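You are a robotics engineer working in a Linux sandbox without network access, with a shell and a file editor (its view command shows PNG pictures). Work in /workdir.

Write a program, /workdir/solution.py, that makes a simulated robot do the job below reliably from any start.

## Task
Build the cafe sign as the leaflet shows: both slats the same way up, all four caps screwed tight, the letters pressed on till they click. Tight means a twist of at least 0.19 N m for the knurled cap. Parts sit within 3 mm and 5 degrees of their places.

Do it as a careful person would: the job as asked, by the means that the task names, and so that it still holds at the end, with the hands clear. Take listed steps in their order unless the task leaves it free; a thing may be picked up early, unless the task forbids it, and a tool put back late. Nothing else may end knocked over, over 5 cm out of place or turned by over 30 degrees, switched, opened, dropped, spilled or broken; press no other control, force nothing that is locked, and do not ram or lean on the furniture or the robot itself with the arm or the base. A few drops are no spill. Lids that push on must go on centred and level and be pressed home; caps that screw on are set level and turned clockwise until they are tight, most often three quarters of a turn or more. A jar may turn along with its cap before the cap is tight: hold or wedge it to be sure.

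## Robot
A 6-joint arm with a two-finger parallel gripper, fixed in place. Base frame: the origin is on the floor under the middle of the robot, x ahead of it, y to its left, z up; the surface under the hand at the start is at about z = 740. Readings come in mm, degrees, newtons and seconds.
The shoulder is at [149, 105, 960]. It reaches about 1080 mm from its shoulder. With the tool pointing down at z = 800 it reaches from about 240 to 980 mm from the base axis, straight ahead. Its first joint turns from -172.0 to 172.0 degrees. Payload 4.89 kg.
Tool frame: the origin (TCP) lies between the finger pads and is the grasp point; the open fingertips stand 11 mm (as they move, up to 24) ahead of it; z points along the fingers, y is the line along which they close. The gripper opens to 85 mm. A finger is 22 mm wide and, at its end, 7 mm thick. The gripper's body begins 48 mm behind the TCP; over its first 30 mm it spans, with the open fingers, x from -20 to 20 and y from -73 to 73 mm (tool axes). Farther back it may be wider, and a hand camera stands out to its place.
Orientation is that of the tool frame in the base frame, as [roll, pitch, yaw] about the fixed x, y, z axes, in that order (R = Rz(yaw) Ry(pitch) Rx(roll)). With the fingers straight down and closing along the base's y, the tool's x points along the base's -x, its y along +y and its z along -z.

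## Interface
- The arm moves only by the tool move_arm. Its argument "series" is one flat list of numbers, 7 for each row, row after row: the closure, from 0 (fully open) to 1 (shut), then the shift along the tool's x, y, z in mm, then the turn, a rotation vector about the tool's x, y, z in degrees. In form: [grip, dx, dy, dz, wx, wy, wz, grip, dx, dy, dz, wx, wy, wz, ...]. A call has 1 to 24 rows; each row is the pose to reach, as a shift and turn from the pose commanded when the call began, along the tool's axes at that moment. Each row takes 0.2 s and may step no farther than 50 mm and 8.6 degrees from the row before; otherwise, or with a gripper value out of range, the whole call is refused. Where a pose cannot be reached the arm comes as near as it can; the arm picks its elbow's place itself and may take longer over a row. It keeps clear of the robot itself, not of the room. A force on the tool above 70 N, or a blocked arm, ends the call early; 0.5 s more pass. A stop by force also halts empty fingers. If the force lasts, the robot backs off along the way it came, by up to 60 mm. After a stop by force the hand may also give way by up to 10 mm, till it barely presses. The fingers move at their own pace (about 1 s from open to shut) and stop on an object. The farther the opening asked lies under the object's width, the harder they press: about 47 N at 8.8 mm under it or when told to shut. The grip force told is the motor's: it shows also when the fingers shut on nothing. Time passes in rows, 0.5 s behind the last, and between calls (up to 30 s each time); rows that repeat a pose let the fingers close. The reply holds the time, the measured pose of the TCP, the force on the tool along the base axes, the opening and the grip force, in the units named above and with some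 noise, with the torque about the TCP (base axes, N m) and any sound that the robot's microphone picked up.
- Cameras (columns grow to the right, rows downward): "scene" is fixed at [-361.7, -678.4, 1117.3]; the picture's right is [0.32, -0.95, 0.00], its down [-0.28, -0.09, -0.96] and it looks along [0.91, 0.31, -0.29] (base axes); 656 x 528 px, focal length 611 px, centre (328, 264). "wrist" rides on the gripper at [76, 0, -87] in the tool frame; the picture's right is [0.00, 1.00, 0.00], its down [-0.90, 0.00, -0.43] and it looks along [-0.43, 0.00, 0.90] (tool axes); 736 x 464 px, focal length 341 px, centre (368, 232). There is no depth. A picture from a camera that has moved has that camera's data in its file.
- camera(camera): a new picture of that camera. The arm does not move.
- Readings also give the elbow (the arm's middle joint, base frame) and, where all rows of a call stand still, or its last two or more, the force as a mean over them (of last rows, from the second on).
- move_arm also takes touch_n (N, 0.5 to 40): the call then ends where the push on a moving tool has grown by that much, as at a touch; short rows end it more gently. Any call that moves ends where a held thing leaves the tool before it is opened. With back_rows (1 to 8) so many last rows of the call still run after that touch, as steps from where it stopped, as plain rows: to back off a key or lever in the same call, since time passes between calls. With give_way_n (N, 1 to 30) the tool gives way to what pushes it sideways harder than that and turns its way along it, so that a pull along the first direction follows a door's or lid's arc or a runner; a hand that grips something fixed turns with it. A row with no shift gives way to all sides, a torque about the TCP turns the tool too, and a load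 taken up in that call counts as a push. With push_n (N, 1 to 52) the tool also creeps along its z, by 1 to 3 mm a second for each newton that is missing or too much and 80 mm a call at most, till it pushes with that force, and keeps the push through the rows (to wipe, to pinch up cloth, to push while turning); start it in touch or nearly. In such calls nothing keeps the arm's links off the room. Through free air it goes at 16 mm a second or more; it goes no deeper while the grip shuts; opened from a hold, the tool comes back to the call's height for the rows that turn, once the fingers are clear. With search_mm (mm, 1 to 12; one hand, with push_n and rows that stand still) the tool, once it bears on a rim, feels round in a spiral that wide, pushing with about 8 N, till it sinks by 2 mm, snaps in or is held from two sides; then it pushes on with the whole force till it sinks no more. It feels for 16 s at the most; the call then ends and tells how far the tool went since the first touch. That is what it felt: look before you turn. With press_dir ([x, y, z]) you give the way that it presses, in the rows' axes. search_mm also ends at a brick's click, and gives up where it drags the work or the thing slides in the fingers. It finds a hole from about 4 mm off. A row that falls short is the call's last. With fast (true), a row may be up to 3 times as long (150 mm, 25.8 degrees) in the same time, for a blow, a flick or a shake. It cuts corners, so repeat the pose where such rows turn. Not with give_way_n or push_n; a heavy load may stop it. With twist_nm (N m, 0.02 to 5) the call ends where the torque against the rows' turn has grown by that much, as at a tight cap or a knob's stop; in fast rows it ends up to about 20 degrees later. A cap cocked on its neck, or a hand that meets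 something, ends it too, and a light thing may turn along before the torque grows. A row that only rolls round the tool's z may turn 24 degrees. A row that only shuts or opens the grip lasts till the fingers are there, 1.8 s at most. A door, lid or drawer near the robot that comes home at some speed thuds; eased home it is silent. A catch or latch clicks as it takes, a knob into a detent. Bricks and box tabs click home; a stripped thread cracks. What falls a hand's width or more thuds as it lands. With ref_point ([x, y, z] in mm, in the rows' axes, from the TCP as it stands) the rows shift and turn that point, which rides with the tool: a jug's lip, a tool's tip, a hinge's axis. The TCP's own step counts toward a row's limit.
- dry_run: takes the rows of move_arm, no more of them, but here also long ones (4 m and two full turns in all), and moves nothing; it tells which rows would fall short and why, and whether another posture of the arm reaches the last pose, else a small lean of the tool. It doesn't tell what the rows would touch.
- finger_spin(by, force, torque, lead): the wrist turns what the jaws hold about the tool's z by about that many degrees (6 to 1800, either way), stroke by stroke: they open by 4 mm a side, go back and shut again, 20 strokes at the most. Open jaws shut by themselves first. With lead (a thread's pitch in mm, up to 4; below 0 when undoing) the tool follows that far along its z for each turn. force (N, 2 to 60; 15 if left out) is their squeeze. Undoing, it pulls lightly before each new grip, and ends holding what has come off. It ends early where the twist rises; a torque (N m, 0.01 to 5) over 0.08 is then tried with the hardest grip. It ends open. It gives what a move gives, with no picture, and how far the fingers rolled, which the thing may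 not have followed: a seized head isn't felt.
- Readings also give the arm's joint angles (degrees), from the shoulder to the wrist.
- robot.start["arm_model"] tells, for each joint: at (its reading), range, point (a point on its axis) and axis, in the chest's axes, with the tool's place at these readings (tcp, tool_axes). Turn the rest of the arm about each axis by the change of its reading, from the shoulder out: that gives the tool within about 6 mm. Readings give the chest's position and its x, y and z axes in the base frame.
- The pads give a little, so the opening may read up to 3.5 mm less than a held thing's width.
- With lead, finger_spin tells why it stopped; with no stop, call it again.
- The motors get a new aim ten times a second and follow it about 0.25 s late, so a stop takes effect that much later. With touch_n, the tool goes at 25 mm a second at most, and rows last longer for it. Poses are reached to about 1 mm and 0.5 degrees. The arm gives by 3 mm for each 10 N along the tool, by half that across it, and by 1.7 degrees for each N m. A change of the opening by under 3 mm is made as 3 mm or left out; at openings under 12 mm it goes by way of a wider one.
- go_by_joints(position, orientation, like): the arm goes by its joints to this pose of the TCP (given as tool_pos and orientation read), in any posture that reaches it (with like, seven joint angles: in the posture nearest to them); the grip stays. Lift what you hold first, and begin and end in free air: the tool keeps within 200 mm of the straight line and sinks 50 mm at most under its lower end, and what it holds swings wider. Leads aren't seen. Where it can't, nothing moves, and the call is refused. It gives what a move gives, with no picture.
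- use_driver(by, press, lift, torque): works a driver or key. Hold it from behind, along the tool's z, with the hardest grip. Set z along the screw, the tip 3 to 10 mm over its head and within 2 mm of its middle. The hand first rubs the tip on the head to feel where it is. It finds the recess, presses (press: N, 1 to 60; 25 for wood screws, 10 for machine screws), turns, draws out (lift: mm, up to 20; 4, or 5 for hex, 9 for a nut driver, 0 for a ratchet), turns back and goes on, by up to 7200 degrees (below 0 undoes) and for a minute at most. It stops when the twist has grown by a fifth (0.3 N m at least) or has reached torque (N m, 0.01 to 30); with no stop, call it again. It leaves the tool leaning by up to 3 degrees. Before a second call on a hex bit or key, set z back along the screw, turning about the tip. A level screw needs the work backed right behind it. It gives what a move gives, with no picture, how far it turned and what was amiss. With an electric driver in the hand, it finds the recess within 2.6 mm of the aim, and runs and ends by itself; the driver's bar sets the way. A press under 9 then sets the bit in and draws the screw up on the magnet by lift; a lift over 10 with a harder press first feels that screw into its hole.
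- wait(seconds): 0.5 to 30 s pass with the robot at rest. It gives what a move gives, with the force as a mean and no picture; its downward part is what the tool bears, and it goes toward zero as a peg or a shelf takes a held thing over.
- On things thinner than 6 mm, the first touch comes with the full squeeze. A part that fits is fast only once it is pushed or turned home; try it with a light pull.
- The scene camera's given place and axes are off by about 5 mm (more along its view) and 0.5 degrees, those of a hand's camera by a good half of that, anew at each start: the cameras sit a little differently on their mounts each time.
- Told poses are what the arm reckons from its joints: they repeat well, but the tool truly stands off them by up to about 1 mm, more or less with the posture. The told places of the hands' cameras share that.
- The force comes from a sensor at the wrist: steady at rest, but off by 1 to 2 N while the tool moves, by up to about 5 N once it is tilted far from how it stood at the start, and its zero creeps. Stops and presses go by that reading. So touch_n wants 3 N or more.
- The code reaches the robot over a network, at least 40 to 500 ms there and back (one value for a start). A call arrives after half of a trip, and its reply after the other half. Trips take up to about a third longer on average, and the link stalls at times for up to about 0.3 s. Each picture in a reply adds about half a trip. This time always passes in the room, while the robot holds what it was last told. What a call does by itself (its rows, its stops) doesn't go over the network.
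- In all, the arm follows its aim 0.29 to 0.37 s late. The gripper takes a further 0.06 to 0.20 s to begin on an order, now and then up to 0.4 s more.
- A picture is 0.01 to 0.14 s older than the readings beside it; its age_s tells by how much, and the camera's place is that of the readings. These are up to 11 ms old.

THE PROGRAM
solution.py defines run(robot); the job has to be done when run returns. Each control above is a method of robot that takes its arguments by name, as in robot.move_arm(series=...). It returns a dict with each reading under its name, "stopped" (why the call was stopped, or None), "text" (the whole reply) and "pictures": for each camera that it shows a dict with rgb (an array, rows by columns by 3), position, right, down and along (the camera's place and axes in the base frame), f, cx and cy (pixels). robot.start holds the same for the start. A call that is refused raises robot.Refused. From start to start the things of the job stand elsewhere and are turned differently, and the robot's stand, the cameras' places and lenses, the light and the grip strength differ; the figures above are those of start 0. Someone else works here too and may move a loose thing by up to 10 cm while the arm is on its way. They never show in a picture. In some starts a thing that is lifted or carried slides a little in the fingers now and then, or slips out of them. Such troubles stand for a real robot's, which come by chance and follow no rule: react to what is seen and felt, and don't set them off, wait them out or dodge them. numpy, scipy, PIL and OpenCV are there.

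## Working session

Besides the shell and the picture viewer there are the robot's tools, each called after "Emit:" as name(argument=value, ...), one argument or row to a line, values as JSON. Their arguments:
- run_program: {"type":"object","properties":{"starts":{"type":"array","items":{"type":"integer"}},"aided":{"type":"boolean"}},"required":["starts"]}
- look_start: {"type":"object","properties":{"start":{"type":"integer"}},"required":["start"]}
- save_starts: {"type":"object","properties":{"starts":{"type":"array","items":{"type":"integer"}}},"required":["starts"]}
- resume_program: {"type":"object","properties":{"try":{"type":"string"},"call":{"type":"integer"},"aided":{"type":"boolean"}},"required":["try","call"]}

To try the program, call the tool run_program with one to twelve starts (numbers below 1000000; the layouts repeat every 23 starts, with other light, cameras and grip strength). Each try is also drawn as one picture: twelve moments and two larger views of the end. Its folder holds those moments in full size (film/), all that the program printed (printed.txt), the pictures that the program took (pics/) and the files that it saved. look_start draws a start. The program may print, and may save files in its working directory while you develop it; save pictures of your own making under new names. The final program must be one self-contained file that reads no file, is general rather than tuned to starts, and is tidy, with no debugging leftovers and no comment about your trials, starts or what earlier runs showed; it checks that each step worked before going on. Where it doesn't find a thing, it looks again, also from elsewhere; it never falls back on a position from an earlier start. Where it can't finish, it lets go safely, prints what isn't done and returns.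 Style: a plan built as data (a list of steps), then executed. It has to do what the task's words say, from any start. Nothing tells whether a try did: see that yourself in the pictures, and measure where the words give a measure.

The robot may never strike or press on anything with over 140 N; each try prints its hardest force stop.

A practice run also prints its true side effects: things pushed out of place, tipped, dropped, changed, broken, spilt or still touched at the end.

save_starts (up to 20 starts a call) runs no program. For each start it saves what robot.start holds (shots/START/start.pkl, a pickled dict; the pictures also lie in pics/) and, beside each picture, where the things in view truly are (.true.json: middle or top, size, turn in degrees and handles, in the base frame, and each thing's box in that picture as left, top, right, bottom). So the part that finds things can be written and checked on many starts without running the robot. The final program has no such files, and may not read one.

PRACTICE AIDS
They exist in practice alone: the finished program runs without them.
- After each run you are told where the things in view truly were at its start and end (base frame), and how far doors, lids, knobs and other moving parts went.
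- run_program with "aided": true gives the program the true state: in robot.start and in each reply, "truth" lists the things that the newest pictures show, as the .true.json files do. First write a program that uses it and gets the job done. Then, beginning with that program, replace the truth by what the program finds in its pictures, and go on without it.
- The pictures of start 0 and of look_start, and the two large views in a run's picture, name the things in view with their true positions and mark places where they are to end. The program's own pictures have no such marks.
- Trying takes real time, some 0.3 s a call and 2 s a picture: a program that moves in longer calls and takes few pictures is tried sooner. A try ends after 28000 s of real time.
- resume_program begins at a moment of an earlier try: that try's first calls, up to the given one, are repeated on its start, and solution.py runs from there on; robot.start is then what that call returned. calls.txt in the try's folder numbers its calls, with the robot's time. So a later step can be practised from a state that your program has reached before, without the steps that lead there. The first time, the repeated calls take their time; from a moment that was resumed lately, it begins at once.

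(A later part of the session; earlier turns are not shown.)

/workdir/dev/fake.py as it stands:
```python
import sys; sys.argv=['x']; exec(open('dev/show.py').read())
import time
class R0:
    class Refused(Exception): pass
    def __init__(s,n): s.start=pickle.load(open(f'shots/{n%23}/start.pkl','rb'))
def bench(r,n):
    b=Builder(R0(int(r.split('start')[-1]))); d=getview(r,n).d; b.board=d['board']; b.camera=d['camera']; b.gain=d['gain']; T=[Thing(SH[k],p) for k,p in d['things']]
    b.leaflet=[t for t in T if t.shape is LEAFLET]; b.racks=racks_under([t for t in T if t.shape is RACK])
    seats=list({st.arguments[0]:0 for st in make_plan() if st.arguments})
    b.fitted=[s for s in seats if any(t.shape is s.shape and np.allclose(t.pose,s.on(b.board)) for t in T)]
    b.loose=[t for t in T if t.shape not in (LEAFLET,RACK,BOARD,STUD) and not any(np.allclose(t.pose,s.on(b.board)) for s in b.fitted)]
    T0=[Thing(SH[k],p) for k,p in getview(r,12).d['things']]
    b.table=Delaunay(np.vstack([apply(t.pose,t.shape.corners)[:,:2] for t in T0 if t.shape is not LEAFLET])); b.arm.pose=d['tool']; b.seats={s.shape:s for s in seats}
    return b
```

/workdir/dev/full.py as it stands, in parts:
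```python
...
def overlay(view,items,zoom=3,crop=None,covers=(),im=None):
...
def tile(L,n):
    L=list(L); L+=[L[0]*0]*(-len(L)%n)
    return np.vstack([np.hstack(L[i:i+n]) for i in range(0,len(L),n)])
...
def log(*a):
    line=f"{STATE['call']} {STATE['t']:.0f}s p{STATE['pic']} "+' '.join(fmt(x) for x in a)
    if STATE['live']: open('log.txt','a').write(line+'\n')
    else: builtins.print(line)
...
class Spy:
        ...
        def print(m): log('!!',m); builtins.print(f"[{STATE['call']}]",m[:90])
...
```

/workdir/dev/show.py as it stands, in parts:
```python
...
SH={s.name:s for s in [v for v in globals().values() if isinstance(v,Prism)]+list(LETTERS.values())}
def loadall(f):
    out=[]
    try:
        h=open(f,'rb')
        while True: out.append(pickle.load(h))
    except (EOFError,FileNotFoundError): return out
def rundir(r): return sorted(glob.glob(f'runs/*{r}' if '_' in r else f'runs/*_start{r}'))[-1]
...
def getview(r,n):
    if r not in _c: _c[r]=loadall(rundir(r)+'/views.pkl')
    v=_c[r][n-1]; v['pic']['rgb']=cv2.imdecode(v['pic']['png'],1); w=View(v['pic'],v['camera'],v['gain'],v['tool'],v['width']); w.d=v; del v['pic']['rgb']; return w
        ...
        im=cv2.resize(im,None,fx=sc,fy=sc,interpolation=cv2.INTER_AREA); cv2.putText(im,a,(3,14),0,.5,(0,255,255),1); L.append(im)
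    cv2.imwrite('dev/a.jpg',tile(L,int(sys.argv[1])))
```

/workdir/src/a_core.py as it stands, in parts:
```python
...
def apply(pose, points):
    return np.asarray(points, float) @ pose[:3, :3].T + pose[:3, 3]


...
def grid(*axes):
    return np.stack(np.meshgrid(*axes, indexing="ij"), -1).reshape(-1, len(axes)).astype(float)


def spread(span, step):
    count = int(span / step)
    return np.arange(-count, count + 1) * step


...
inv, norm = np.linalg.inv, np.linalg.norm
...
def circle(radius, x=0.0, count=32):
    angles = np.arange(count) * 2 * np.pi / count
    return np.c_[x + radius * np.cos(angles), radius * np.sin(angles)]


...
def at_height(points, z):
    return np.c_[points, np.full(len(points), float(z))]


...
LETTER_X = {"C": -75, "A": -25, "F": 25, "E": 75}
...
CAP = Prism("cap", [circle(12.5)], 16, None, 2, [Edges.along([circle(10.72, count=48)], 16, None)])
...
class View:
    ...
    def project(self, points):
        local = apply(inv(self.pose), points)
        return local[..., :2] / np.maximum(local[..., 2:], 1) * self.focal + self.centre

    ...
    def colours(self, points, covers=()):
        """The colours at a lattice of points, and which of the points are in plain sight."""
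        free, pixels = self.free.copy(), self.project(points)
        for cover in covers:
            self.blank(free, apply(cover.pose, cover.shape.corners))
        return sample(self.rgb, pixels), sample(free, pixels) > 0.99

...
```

Emit:
run_program(
  starts=[26,29,39,33,38,47],
  aided=true,
)

```text
start 26: the program ran to its end; ended at 834 s after 372 calls; force stops 0; side effects: none; picture: runs/017_start26/film.png
truly, at the start (base frame, mm): sign backboard middle [639.0, 97.0, 766.0], turned -95.0 degrees; sign spacer middle [812.0, -53.0, 750.0], turned -131.0 degrees; sign spacer middle [498.0, -82.0, 750.0], turned -5.0 degrees; sign spacer middle [543.0, -260.0, 750.0], turned 168.0 degrees; sign spacer middle [713.0, -209.0, 750.0], turned -73.0 degrees; teal arrow slat middle [700.0, 444.0, 758.0], turned 2.0 degrees; white letter slat middle [707.0, 361.0, 761.0], turned 4.0 degrees; knurled cap middle [518.0, -392.0, 748.0], turned 133.0 degrees; knurled cap middle [428.0, -125.0, 748.0], turned -53.0 degrees; knurled cap middle [936.0, -135.0, 748.0], turned 90.0 degrees; knurled cap middle [568.0, -319.0, 748.0], turned -130.0 degrees; raised f letter middle [627.0, -397.0, 747.0], turned -176.0 degrees; raised e letter middle [780.0, 78.0, 747.0], turned 54.0 degrees; raised c letter middle [855.0, 42.0, 747.0], turned -153.0 degrees; raised a letter middle [819.0, -249.0, 747.0], turned 93.0 degrees
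truly, at the end (base frame, mm): sign backboard middle [639.0, 97.0, 766.0], turned -95.0 degrees; sign spacer middle [588.0, -35.0, 768.0], turned -124.0 degrees; sign spacer middle [668.0, -41.0, 768.0], turned 63.0 degrees; teal arrow slat middle [599.0, 100.0, 780.0], turned -95.0 degrees; white letter slat middle [679.0, 93.0, 783.0], turned -95.0 degrees; knurled cap middle [667.0, -8.0, 791.0], turned -96.0 degrees; knurled cap middle [646.0, 251.0, 770.0], turned -70.0 degrees; knurled cap middle [564.0, -108.0, 748.0], turned 85.0 degrees; knurled cap middle [641.0, 215.0, 771.0], turned -128.0 degrees; raised f letter middle [619.0, 209.0, 791.0], turned -91.0 degrees; raised e letter middle [847.0, 48.0, 747.0], turned 56.0 degrees; raised c letter middle [440.0, 77.0, 747.0], turned 135.0 degrees; raised a letter middle [633.0, 118.0, 774.0], turned -5.0 degrees

start 29: the program ran to its end; ended at 539 s after 292 calls; force stops 0; side effects: none; picture: runs/017_start29/film.png
truly, at the start (base frame, mm): sign backboard middle [638.0, 330.0, 766.0], turned -171.0 degrees; sign spacer middle [538.0, -261.0, 750.0], turned 80.0 degrees; sign spacer middle [460.0, -210.0, 750.0], turned 126.0 degrees; sign spacer middle [866.0, -14.0, 750.0], turned 152.0 degrees; sign spacer middle [421.0, 158.0, 750.0], turned 175.0 degrees; teal arrow slat middle [645.0, 607.0, 758.0], turned -3.0 degrees; white letter slat middle [653.0, 512.0, 761.0], turned 5.0 degrees; knurled cap middle [634.0, 104.0, 748.0], turned 103.0 degrees; knurled cap middle [652.0, -120.0, 748.0], turned -2.0 degrees; knurled cap middle [577.0, 148.0, 748.0], turned -171.0 degrees; knurled cap middle [718.0, 90.0, 748.0], turned -92.0 degrees; raised f letter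 middle [780.0, 76.0, 747.0], turned -146.0 degrees; raised e letter middle [636.0, -69.0, 747.0], turned 69.0 degrees; raised c letter middle [447.0, -138.0, 747.0], turned -44.0 degrees; raised a letter middle [507.0, 80.0, 747.0], turned -1.0 degrees
truly, at the end (base frame, mm): sign backboard middle [638.0, 330.0, 766.0], turned -171.0 degrees; sign spacer middle [738.0, 290.0, 768.0], turned -114.0 degrees; sign spacer middle [617.0, 323.0, 767.0], turned -176.0 degrees; sign spacer middle [835.0, -102.0, 749.0], turned -123.0 degrees; sign spacer middle [570.0, 341.0, 780.0], turned 84.0 degrees; teal arrow slat middle [645.0, 607.0, 758.0], turned -3.0 degrees; white letter slat middle [653.0, 513.0, 761.0], turned 4.0 degrees; knurled cap middle [576.0, 202.0, 748.0], turned 94.0 degrees; knurled cap middle [580.0, 464.0, 753.0], turned 11.0 degrees; knurled cap middle [579.0, 149.0, 748.0], turned -168.0 degrees; knurled cap middle [718.0, 90.0, 748.0], turned -92.0 degrees; raised f letter middle [780.0, 76.0, 747.0], turned -146.0 degrees; raised e letter middle [745.0, 332.0, 765.0], turned 44.0 degrees; raised c letter middle [569.0, 344.0, 765.0], turned -59.0 degrees; raised a letter middle [554.0, 156.0, 757.0], turned -134.0 degrees

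start 39: the program ran to its end; ended at 684 s after 412 calls; force stops 0; side effects: none; picture: runs/017_start39/film.png
truly, at the start (base frame, mm): sign backboard middle [395.0, 541.0, 766.0], turned 124.0 degrees; sign spacer middle [611.0, 583.0, 750.0], turned -150.0 degrees; sign spacer middle [570.0, 329.0, 750.0], turned -142.0 degrees; sign spacer middle [631.0, 251.0, 750.0], turned 104.0 degrees; sign spacer middle [455.0, 175.0, 750.0], turned -69.0 degrees; teal arrow slat middle [177.0, 813.0, 758.0], turned 45.0 degrees; white letter slat middle [209.0, 740.0, 761.0], turned 46.0 degrees; knurled cap middle [583.0, 185.0, 748.0], turned -112.0 degrees; knurled cap middle [356.0, 321.0, 748.0], turned -14.0 degrees; knurled cap middle [706.0, 557.0, 748.0], turned -150.0 degrees; knurled cap middle [691.0, 236.0, 748.0], turned 77.0 degrees; raised f letter middle [536.0, 230.0, 747.0], turned 106.0 degrees; raised e letter middle [721.0, 349.0, 747.0], turned -100.0 degrees; raised c letter middle [764.0, 261.0, 747.0], turned 159.0 degrees; raised a letter middle [729.0, 457.0, 747.0], turned 82.0 degrees
truly, at the end (base frame, mm): sign backboard middle [394.0, 539.0, 766.0], turned 124.0 degrees; sign spacer middle [285.0, 628.0, 768.0], turned -125.0 degrees; sign spacer middle [352.0, 673.0, 768.0], turned 83.0 degrees; teal arrow slat middle [361.0, 517.0, 780.0], turned -56.0 degrees; white letter slat middle [427.0, 562.0, 783.0], turned -56.0 degrees; knurled cap middle [494.0, 591.0, 753.0], turned -113.0 degrees; knurled cap middle [242.0, 664.0, 752.0], turned -74.0 degrees; knurled cap middle [754.0, 579.0, 748.0], turned -55.0 degrees; knurled cap middle [481.0, 489.0, 791.0], turned 154.0 degrees; raised f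 letter middle [252.0, 354.0, 747.0], turned -120.0 degrees; raised e letter middle [554.0, 565.0, 747.0], turned 5.0 degrees; raised c letter middle [356.0, 347.0, 747.0], turned 173.0 degrees; raised a letter middle [551.0, 711.0, 756.0], turned 167.0 degrees

start 33: the program ran to its end; ended at 704 s after 384 calls; force stops 0; side effects: none; picture: runs/017_start33/film.png
truly, at the start (base frame, mm): sign backboard middle [360.0, 486.0, 766.0], turned -152.0 degrees; sign spacer middle [571.0, 623.0, 750.0], turned -14.0 degrees; sign spacer middle [621.0, 345.0, 750.0], turned -77.0 degrees; sign spacer middle [489.0, 319.0, 750.0], turned 78.0 degrees; sign spacer middle [561.0, 319.0, 750.0], turned 87.0 degrees; teal arrow slat middle [224.0, 830.0, 758.0], turned 42.0 degrees; white letter slat middle [267.0, 762.0, 761.0], turned 44.0 degrees; knurled cap middle [473.0, 241.0, 748.0], turned 156.0 degrees; knurled cap middle [676.0, 158.0, 748.0], turned -123.0 degrees; knurled cap middle [702.0, 269.0, 748.0], turned -177.0 degrees; knurled cap middle [509.0, 399.0, 748.0], turned -109.0 degrees; raised f letter middle [417.0, 193.0, 747.0], turned -35.0 degrees; raised e letter middle [616.0, 276.0, 747.0], turned -32.0 degrees; raised c letter middle [632.0, 553.0, 747.0], turned 65.0 degrees; raised a letter middle [731.0, 562.0, 747.0], turned -162.0 degrees
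truly, at the end (base frame, mm): sign backboard middle [360.0, 486.0, 766.0], turned -152.0 degrees; sign spacer middle [260.0, 387.0, 768.0], turned 18.0 degrees; sign spacer middle [221.0, 458.0, 768.0], turned -69.0 degrees; sign spacer middle [497.0, 515.0, 768.0], turned 132.0 degrees; teal arrow slat middle [379.0, 450.0, 780.0], turned 28.0 degrees; white letter slat middle [341.0, 522.0, 783.0], turned 28.0 degrees; knurled cap middle [635.0, 241.0, 748.0], turned -165.0 degrees; knurled cap middle [331.0, 425.0, 791.0], turned 74.0 degrees; knurled cap middle [298.0, 459.0, 771.0], turned 29.0 degrees; knurled cap middle [524.0, 210.0, 748.0], turned -150.0 degrees; raised f letter middle [187.0, 609.0, 756.0], turned 26.0 degrees; raised e letter middle [310.0, 274.0, 747.0], turned 176.0 degrees; raised c letter middle [269.0, 481.0, 790.0], turned 150.0 degrees; raised a letter middle [737.0, 457.0, 747.0], turned 34.0 degrees

start 38: the program ran to its end; ended at 638 s after 345 calls; force stops 0; side effects: none; picture: runs/017_start38/film.png
truly, at the start (base frame, mm): sign backboard middle [433.0, 637.0, 766.0], turned -51.0 degrees; sign spacer middle [697.0, 422.0, 750.0], turned 41.0 degrees; sign spacer middle [420.0, 458.0, 750.0], turned -47.0 degrees; sign spacer middle [832.0, 349.0, 750.0], turned -157.0 degrees; sign spacer middle [268.0, 511.0, 750.0], turned -124.0 degrees; teal arrow slat middle [176.0, 884.0, 758.0], turned 45.0 degrees; white letter slat middle [254.0, 841.0, 761.0], turned 39.0 degrees; knurled cap middle [525.0, 396.0, 748.0], turned -122.0 degrees; knurled cap middle [591.0, 285.0, 748.0], turned -138.0 degrees; knurled cap middle [634.0, 152.0, 748.0], turned -161.0 degrees; knurled cap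 middle [642.0, 416.0, 748.0], turned 59.0 degrees; raised f letter middle [618.0, 651.0, 747.0], turned -140.0 degrees; raised e letter middle [680.0, 312.0, 747.0], turned -113.0 degrees; raised c letter middle [309.0, 304.0, 747.0], turned 40.0 degrees; raised a letter middle [740.0, 529.0, 747.0], turned 162.0 degrees
truly, at the end (base frame, mm): sign backboard middle [433.0, 637.0, 766.0], turned -51.0 degrees; sign spacer middle [549.0, 556.0, 768.0], turned 105.0 degrees; sign spacer middle [486.0, 506.0, 768.0], turned -139.0 degrees; teal arrow slat middle [401.0, 612.0, 780.0], turned -51.0 degrees; white letter slat middle [465.0, 662.0, 783.0], turned -51.0 degrees; knurled cap middle [373.0, 656.0, 791.0], turned -67.0 degrees; knurled cap middle [466.0, 586.0, 770.0], turned -49.0 degrees; knurled cap middle [644.0, 176.0, 753.0], turned -117.0 degrees; knurled cap middle [323.0, 443.0, 753.0], turned 99.0 degrees; raised f letter middle [510.0, 538.0, 768.0], turned -42.0 degrees; raised e letter middle [680.0, 312.0, 747.0], turned -113.0 degrees; raised c letter middle [439.0, 633.0, 774.0], turned 46.0 degrees; raised a letter middle [342.0, 697.0, 790.0], turned 47.0 degrees

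start 47: the program ran to its end; ended at 770 s after 395 calls; force stops 0; side effects: cs cap2 on the floor; cs cap3 on the floor; picture: runs/017_start47/film.png
truly, at the start (base frame, mm): sign backboard middle [309.0, 597.0, 766.0], turned -128.0 degrees; sign spacer middle [791.0, 340.0, 750.0], turned 160.0 degrees; sign spacer middle [553.0, 343.0, 750.0], turned 95.0 degrees; sign spacer middle [697.0, 267.0, 750.0], turned -15.0 degrees; sign spacer middle [611.0, 549.0, 750.0], turned -72.0 degrees; teal arrow slat middle [158.0, 870.0, 758.0], turned 43.0 degrees; white letter slat middle [237.0, 814.0, 761.0], turned 42.0 degrees; knurled cap middle [464.0, 434.0, 748.0], turned 79.0 degrees; knurled cap middle [409.0, 304.0, 748.0], turned 129.0 degrees; knurled cap middle [455.0, 373.0, 748.0], turned -28.0 degrees; knurled cap middle [551.0, 414.0, 748.0], turned -49.0 degrees; raised f letter middle [771.0, 579.0, 747.0], turned -120.0 degrees; raised e letter middle [732.0, 385.0, 747.0], turned -58.0 degrees; raised c letter middle [794.0, 410.0, 747.0], turned -45.0 degrees; raised a letter middle [639.0, 463.0, 747.0], turned 147.0 degrees
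truly, at the end (base frame, mm): sign backboard middle [309.0, 597.0, 766.0], turned -128.0 degrees; sign spacer middle [257.0, 466.0, 768.0], turned -168.0 degrees; sign spacer middle [424.0, 678.0, 768.0], turned -15.0 degrees; teal arrow slat middle [340.0, 572.0, 780.0], turned 52.0 degrees; white letter slat middle [278.0, 622.0, 783.0], turned 51.0 degrees; knurled cap middle [235.0, 564.0, 791.0], turned 166.0 degrees; knurled cap middle [130.0, 667.0, 748.0], turned 143.0 degrees; raised f letter middle [249.0, 524.0, 769.0], turned -136.0 degrees; raised e letter middle [654.0, 269.0, 747.0], turned 153.0 degrees; raised c letter middle [249.0, 604.0, 794.0], turned -99.0 degrees; raised a letter middle [346.0, 680.0, 790.0], turned -140.0 degrees
```

```bash
cd /workdir; grep -h '!!' runs/017*/log.txt | cut -c1-120; cat >> dev/fake.py <<'EOF'
def cases(pat='runs/*/log.txt'):
    out=[]
    for f in sorted(glob.glob(pat)):
        for l in open(f):
            w=l.split()
            if len(w)>3 and w[3]=='CASE': out.append((f.split('/')[1],SH[w[4].replace('_',' ')],int(w[5]),int(w[6]),np.array(w[7:10],float),np.array(w[10:12]+[0],float)))
    return out
def crop(v,P,mm=70,out=200,items=()):
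    im=overlay(v,items,2); c=v.project(np.array(P,float))*2; n=int(2*mm*v.focal/apply(inv(v.pose),P)[2])
    return cv2.resize(cv2.getRectSubPix(im,(n,n),tuple(map(float,c))),(out,out),interpolation=cv2.INTER_AREA)
EOF
cat > /tmp/t.py <<'EOF'
exec(open('dev/fake.py').read())
C=cases(); print(len(C)); L=[]
for i,(r,s,a,b,c,_) in enumerate(C):
    if s is CAP:
        for n in (a,a+1,a+2,a+3):
            im=crop(getview(r,min(n,b)),c,60,140); L.append(im)
            if n==a: cv2.putText(im,f'{i} z{c[2]:.0f}',(3,14),0,.5,(0,255,255),1)
cv2.imwrite('dev/a.jpg',tile(L,12))
EOF
python3 /tmp/t.py
```

```text
277 610s p69 !! the fingers did not get the cap
343 764s p85 !! the fingers did not get the letter E
201 357s p49 !! the arm was stopped on its way (stopped in row 6: the held thing left the tool; the commanded pose is no
342 632s p86 !! the fingers did not get the letter F
273 439s p58 !! the arm was stopped on its way (stopped in row 6: the held thing left the tool; the commanded pose is no
45
```

View /workdir/dev/a.jpg

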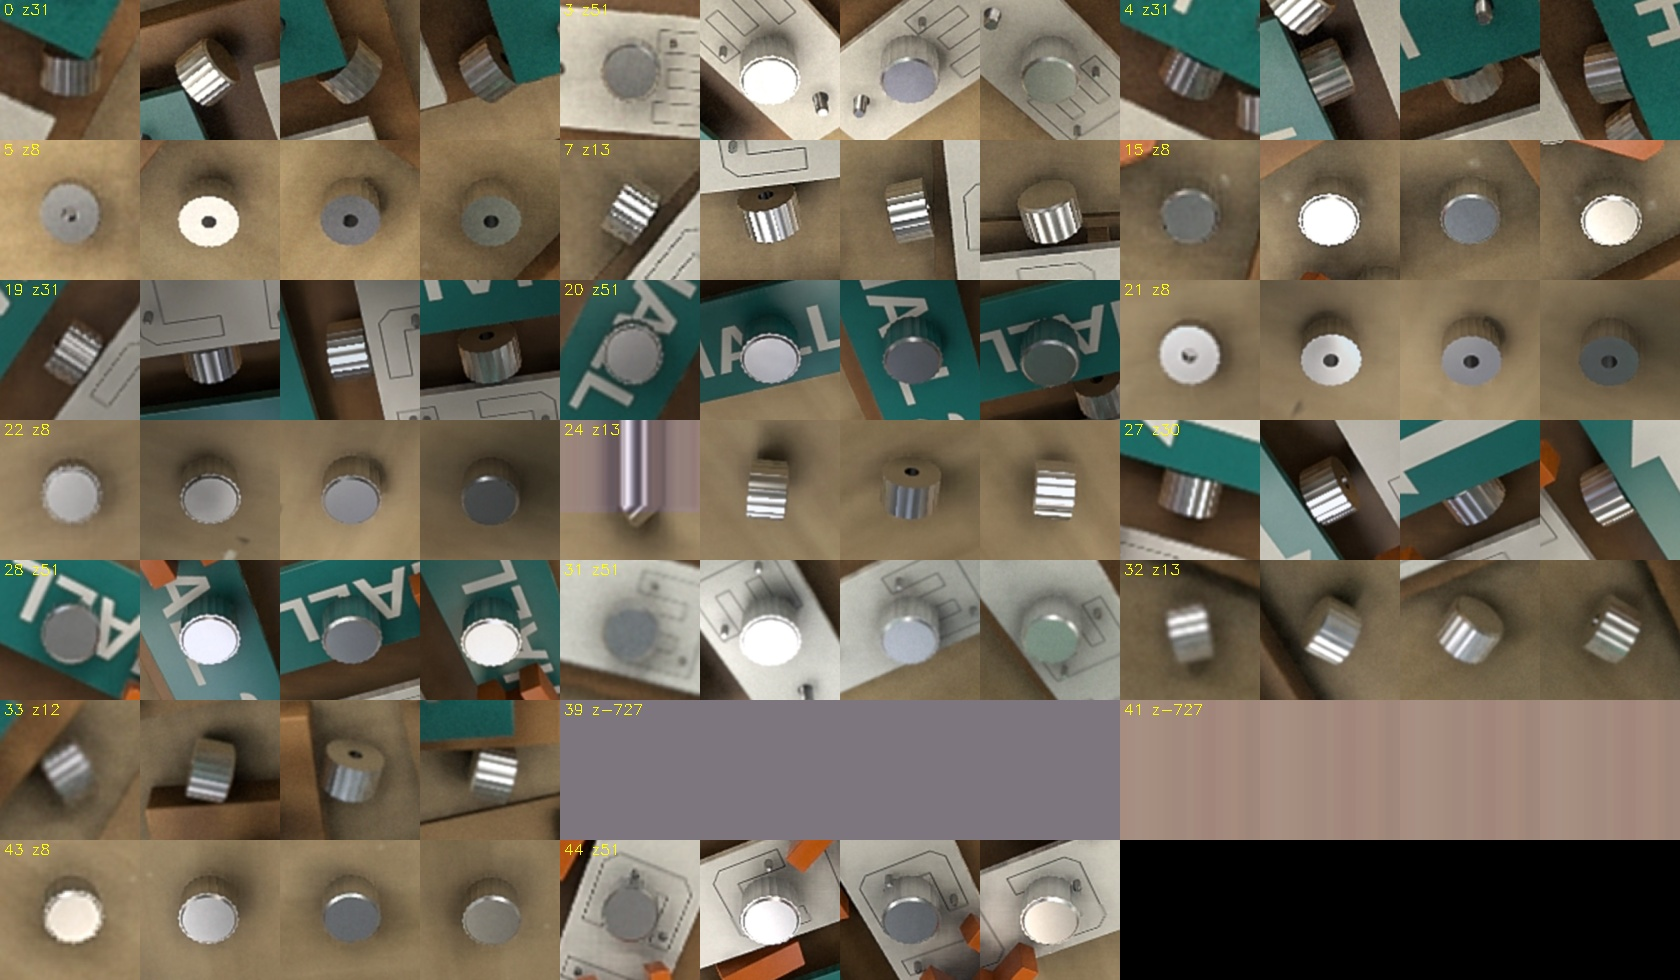

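```bash
cd /workdir; sed -i 's/if s is CAP/if s is not CAP/; s/c,60,140/c,70,140/' /tmp/t.py; python3 /tmp/t.py
```

```text
45
```

View /workdir/dev/a.jpg

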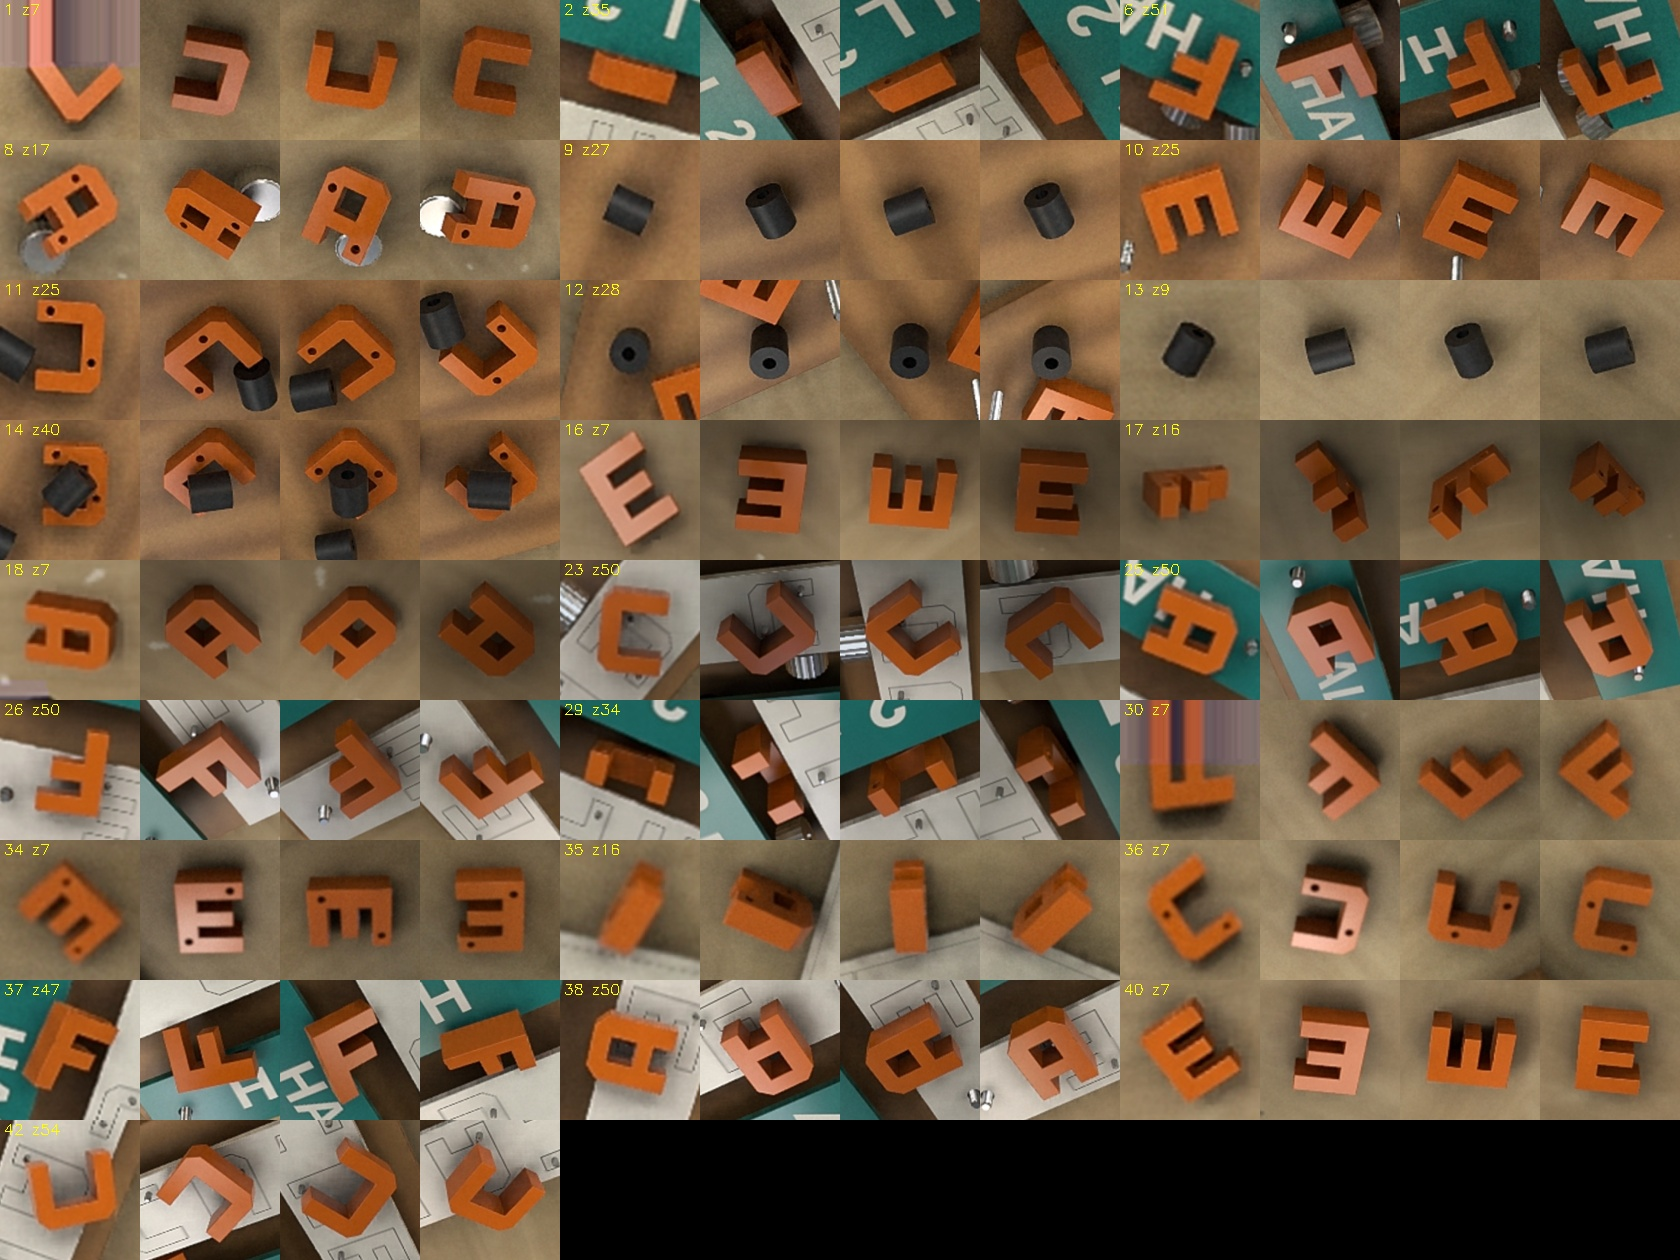

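```bash
cd /workdir; cat > /tmp/t.py <<'EOF'
exec(open('dev/fake.py').read())
ims=[]
for r in ('016_start15','016_start3','017_start33','017_start38'):
    D=loadall(rundir(r)+'/draws.pkl')
    for p,tag,T,C in D:
        if tag in('check','approach') and T and T[0][0]=='white slat' and p<60:
            v=getview(r,p); P=apply(T[0][1],at_height(grid(spread(100,.2),spread(24,.2)),10.5)).reshape(1001,241,3)
            rgb,seen=v.colours(P); rgb=rgb/np.median(rgb)*200; rgb[~seen]=np.nan; ims.append(rgb)
im=np.nanmean(ims,0).clip(0,255).astype('u1').transpose(1,0,2)[::-1,:,::-1].copy(); print(len(ims))
for n,H in {'C':[(-11,-3),(9,-15.5)],'A':[(-11,-12),(11,10)],'F':[(-11,-12),(11,15.5)],'E':[(-11,12),(11,-15.5)]}.items():
    for x,y in H: cv2.circle(im,(int((x+LETTER_X[n]+100)*5),int((24-y)*5)),9,(0,0,255),1)
cv2.imwrite('dev/a.jpg',im)
EOF
python3 /tmp/t.py
```

```text
8
```

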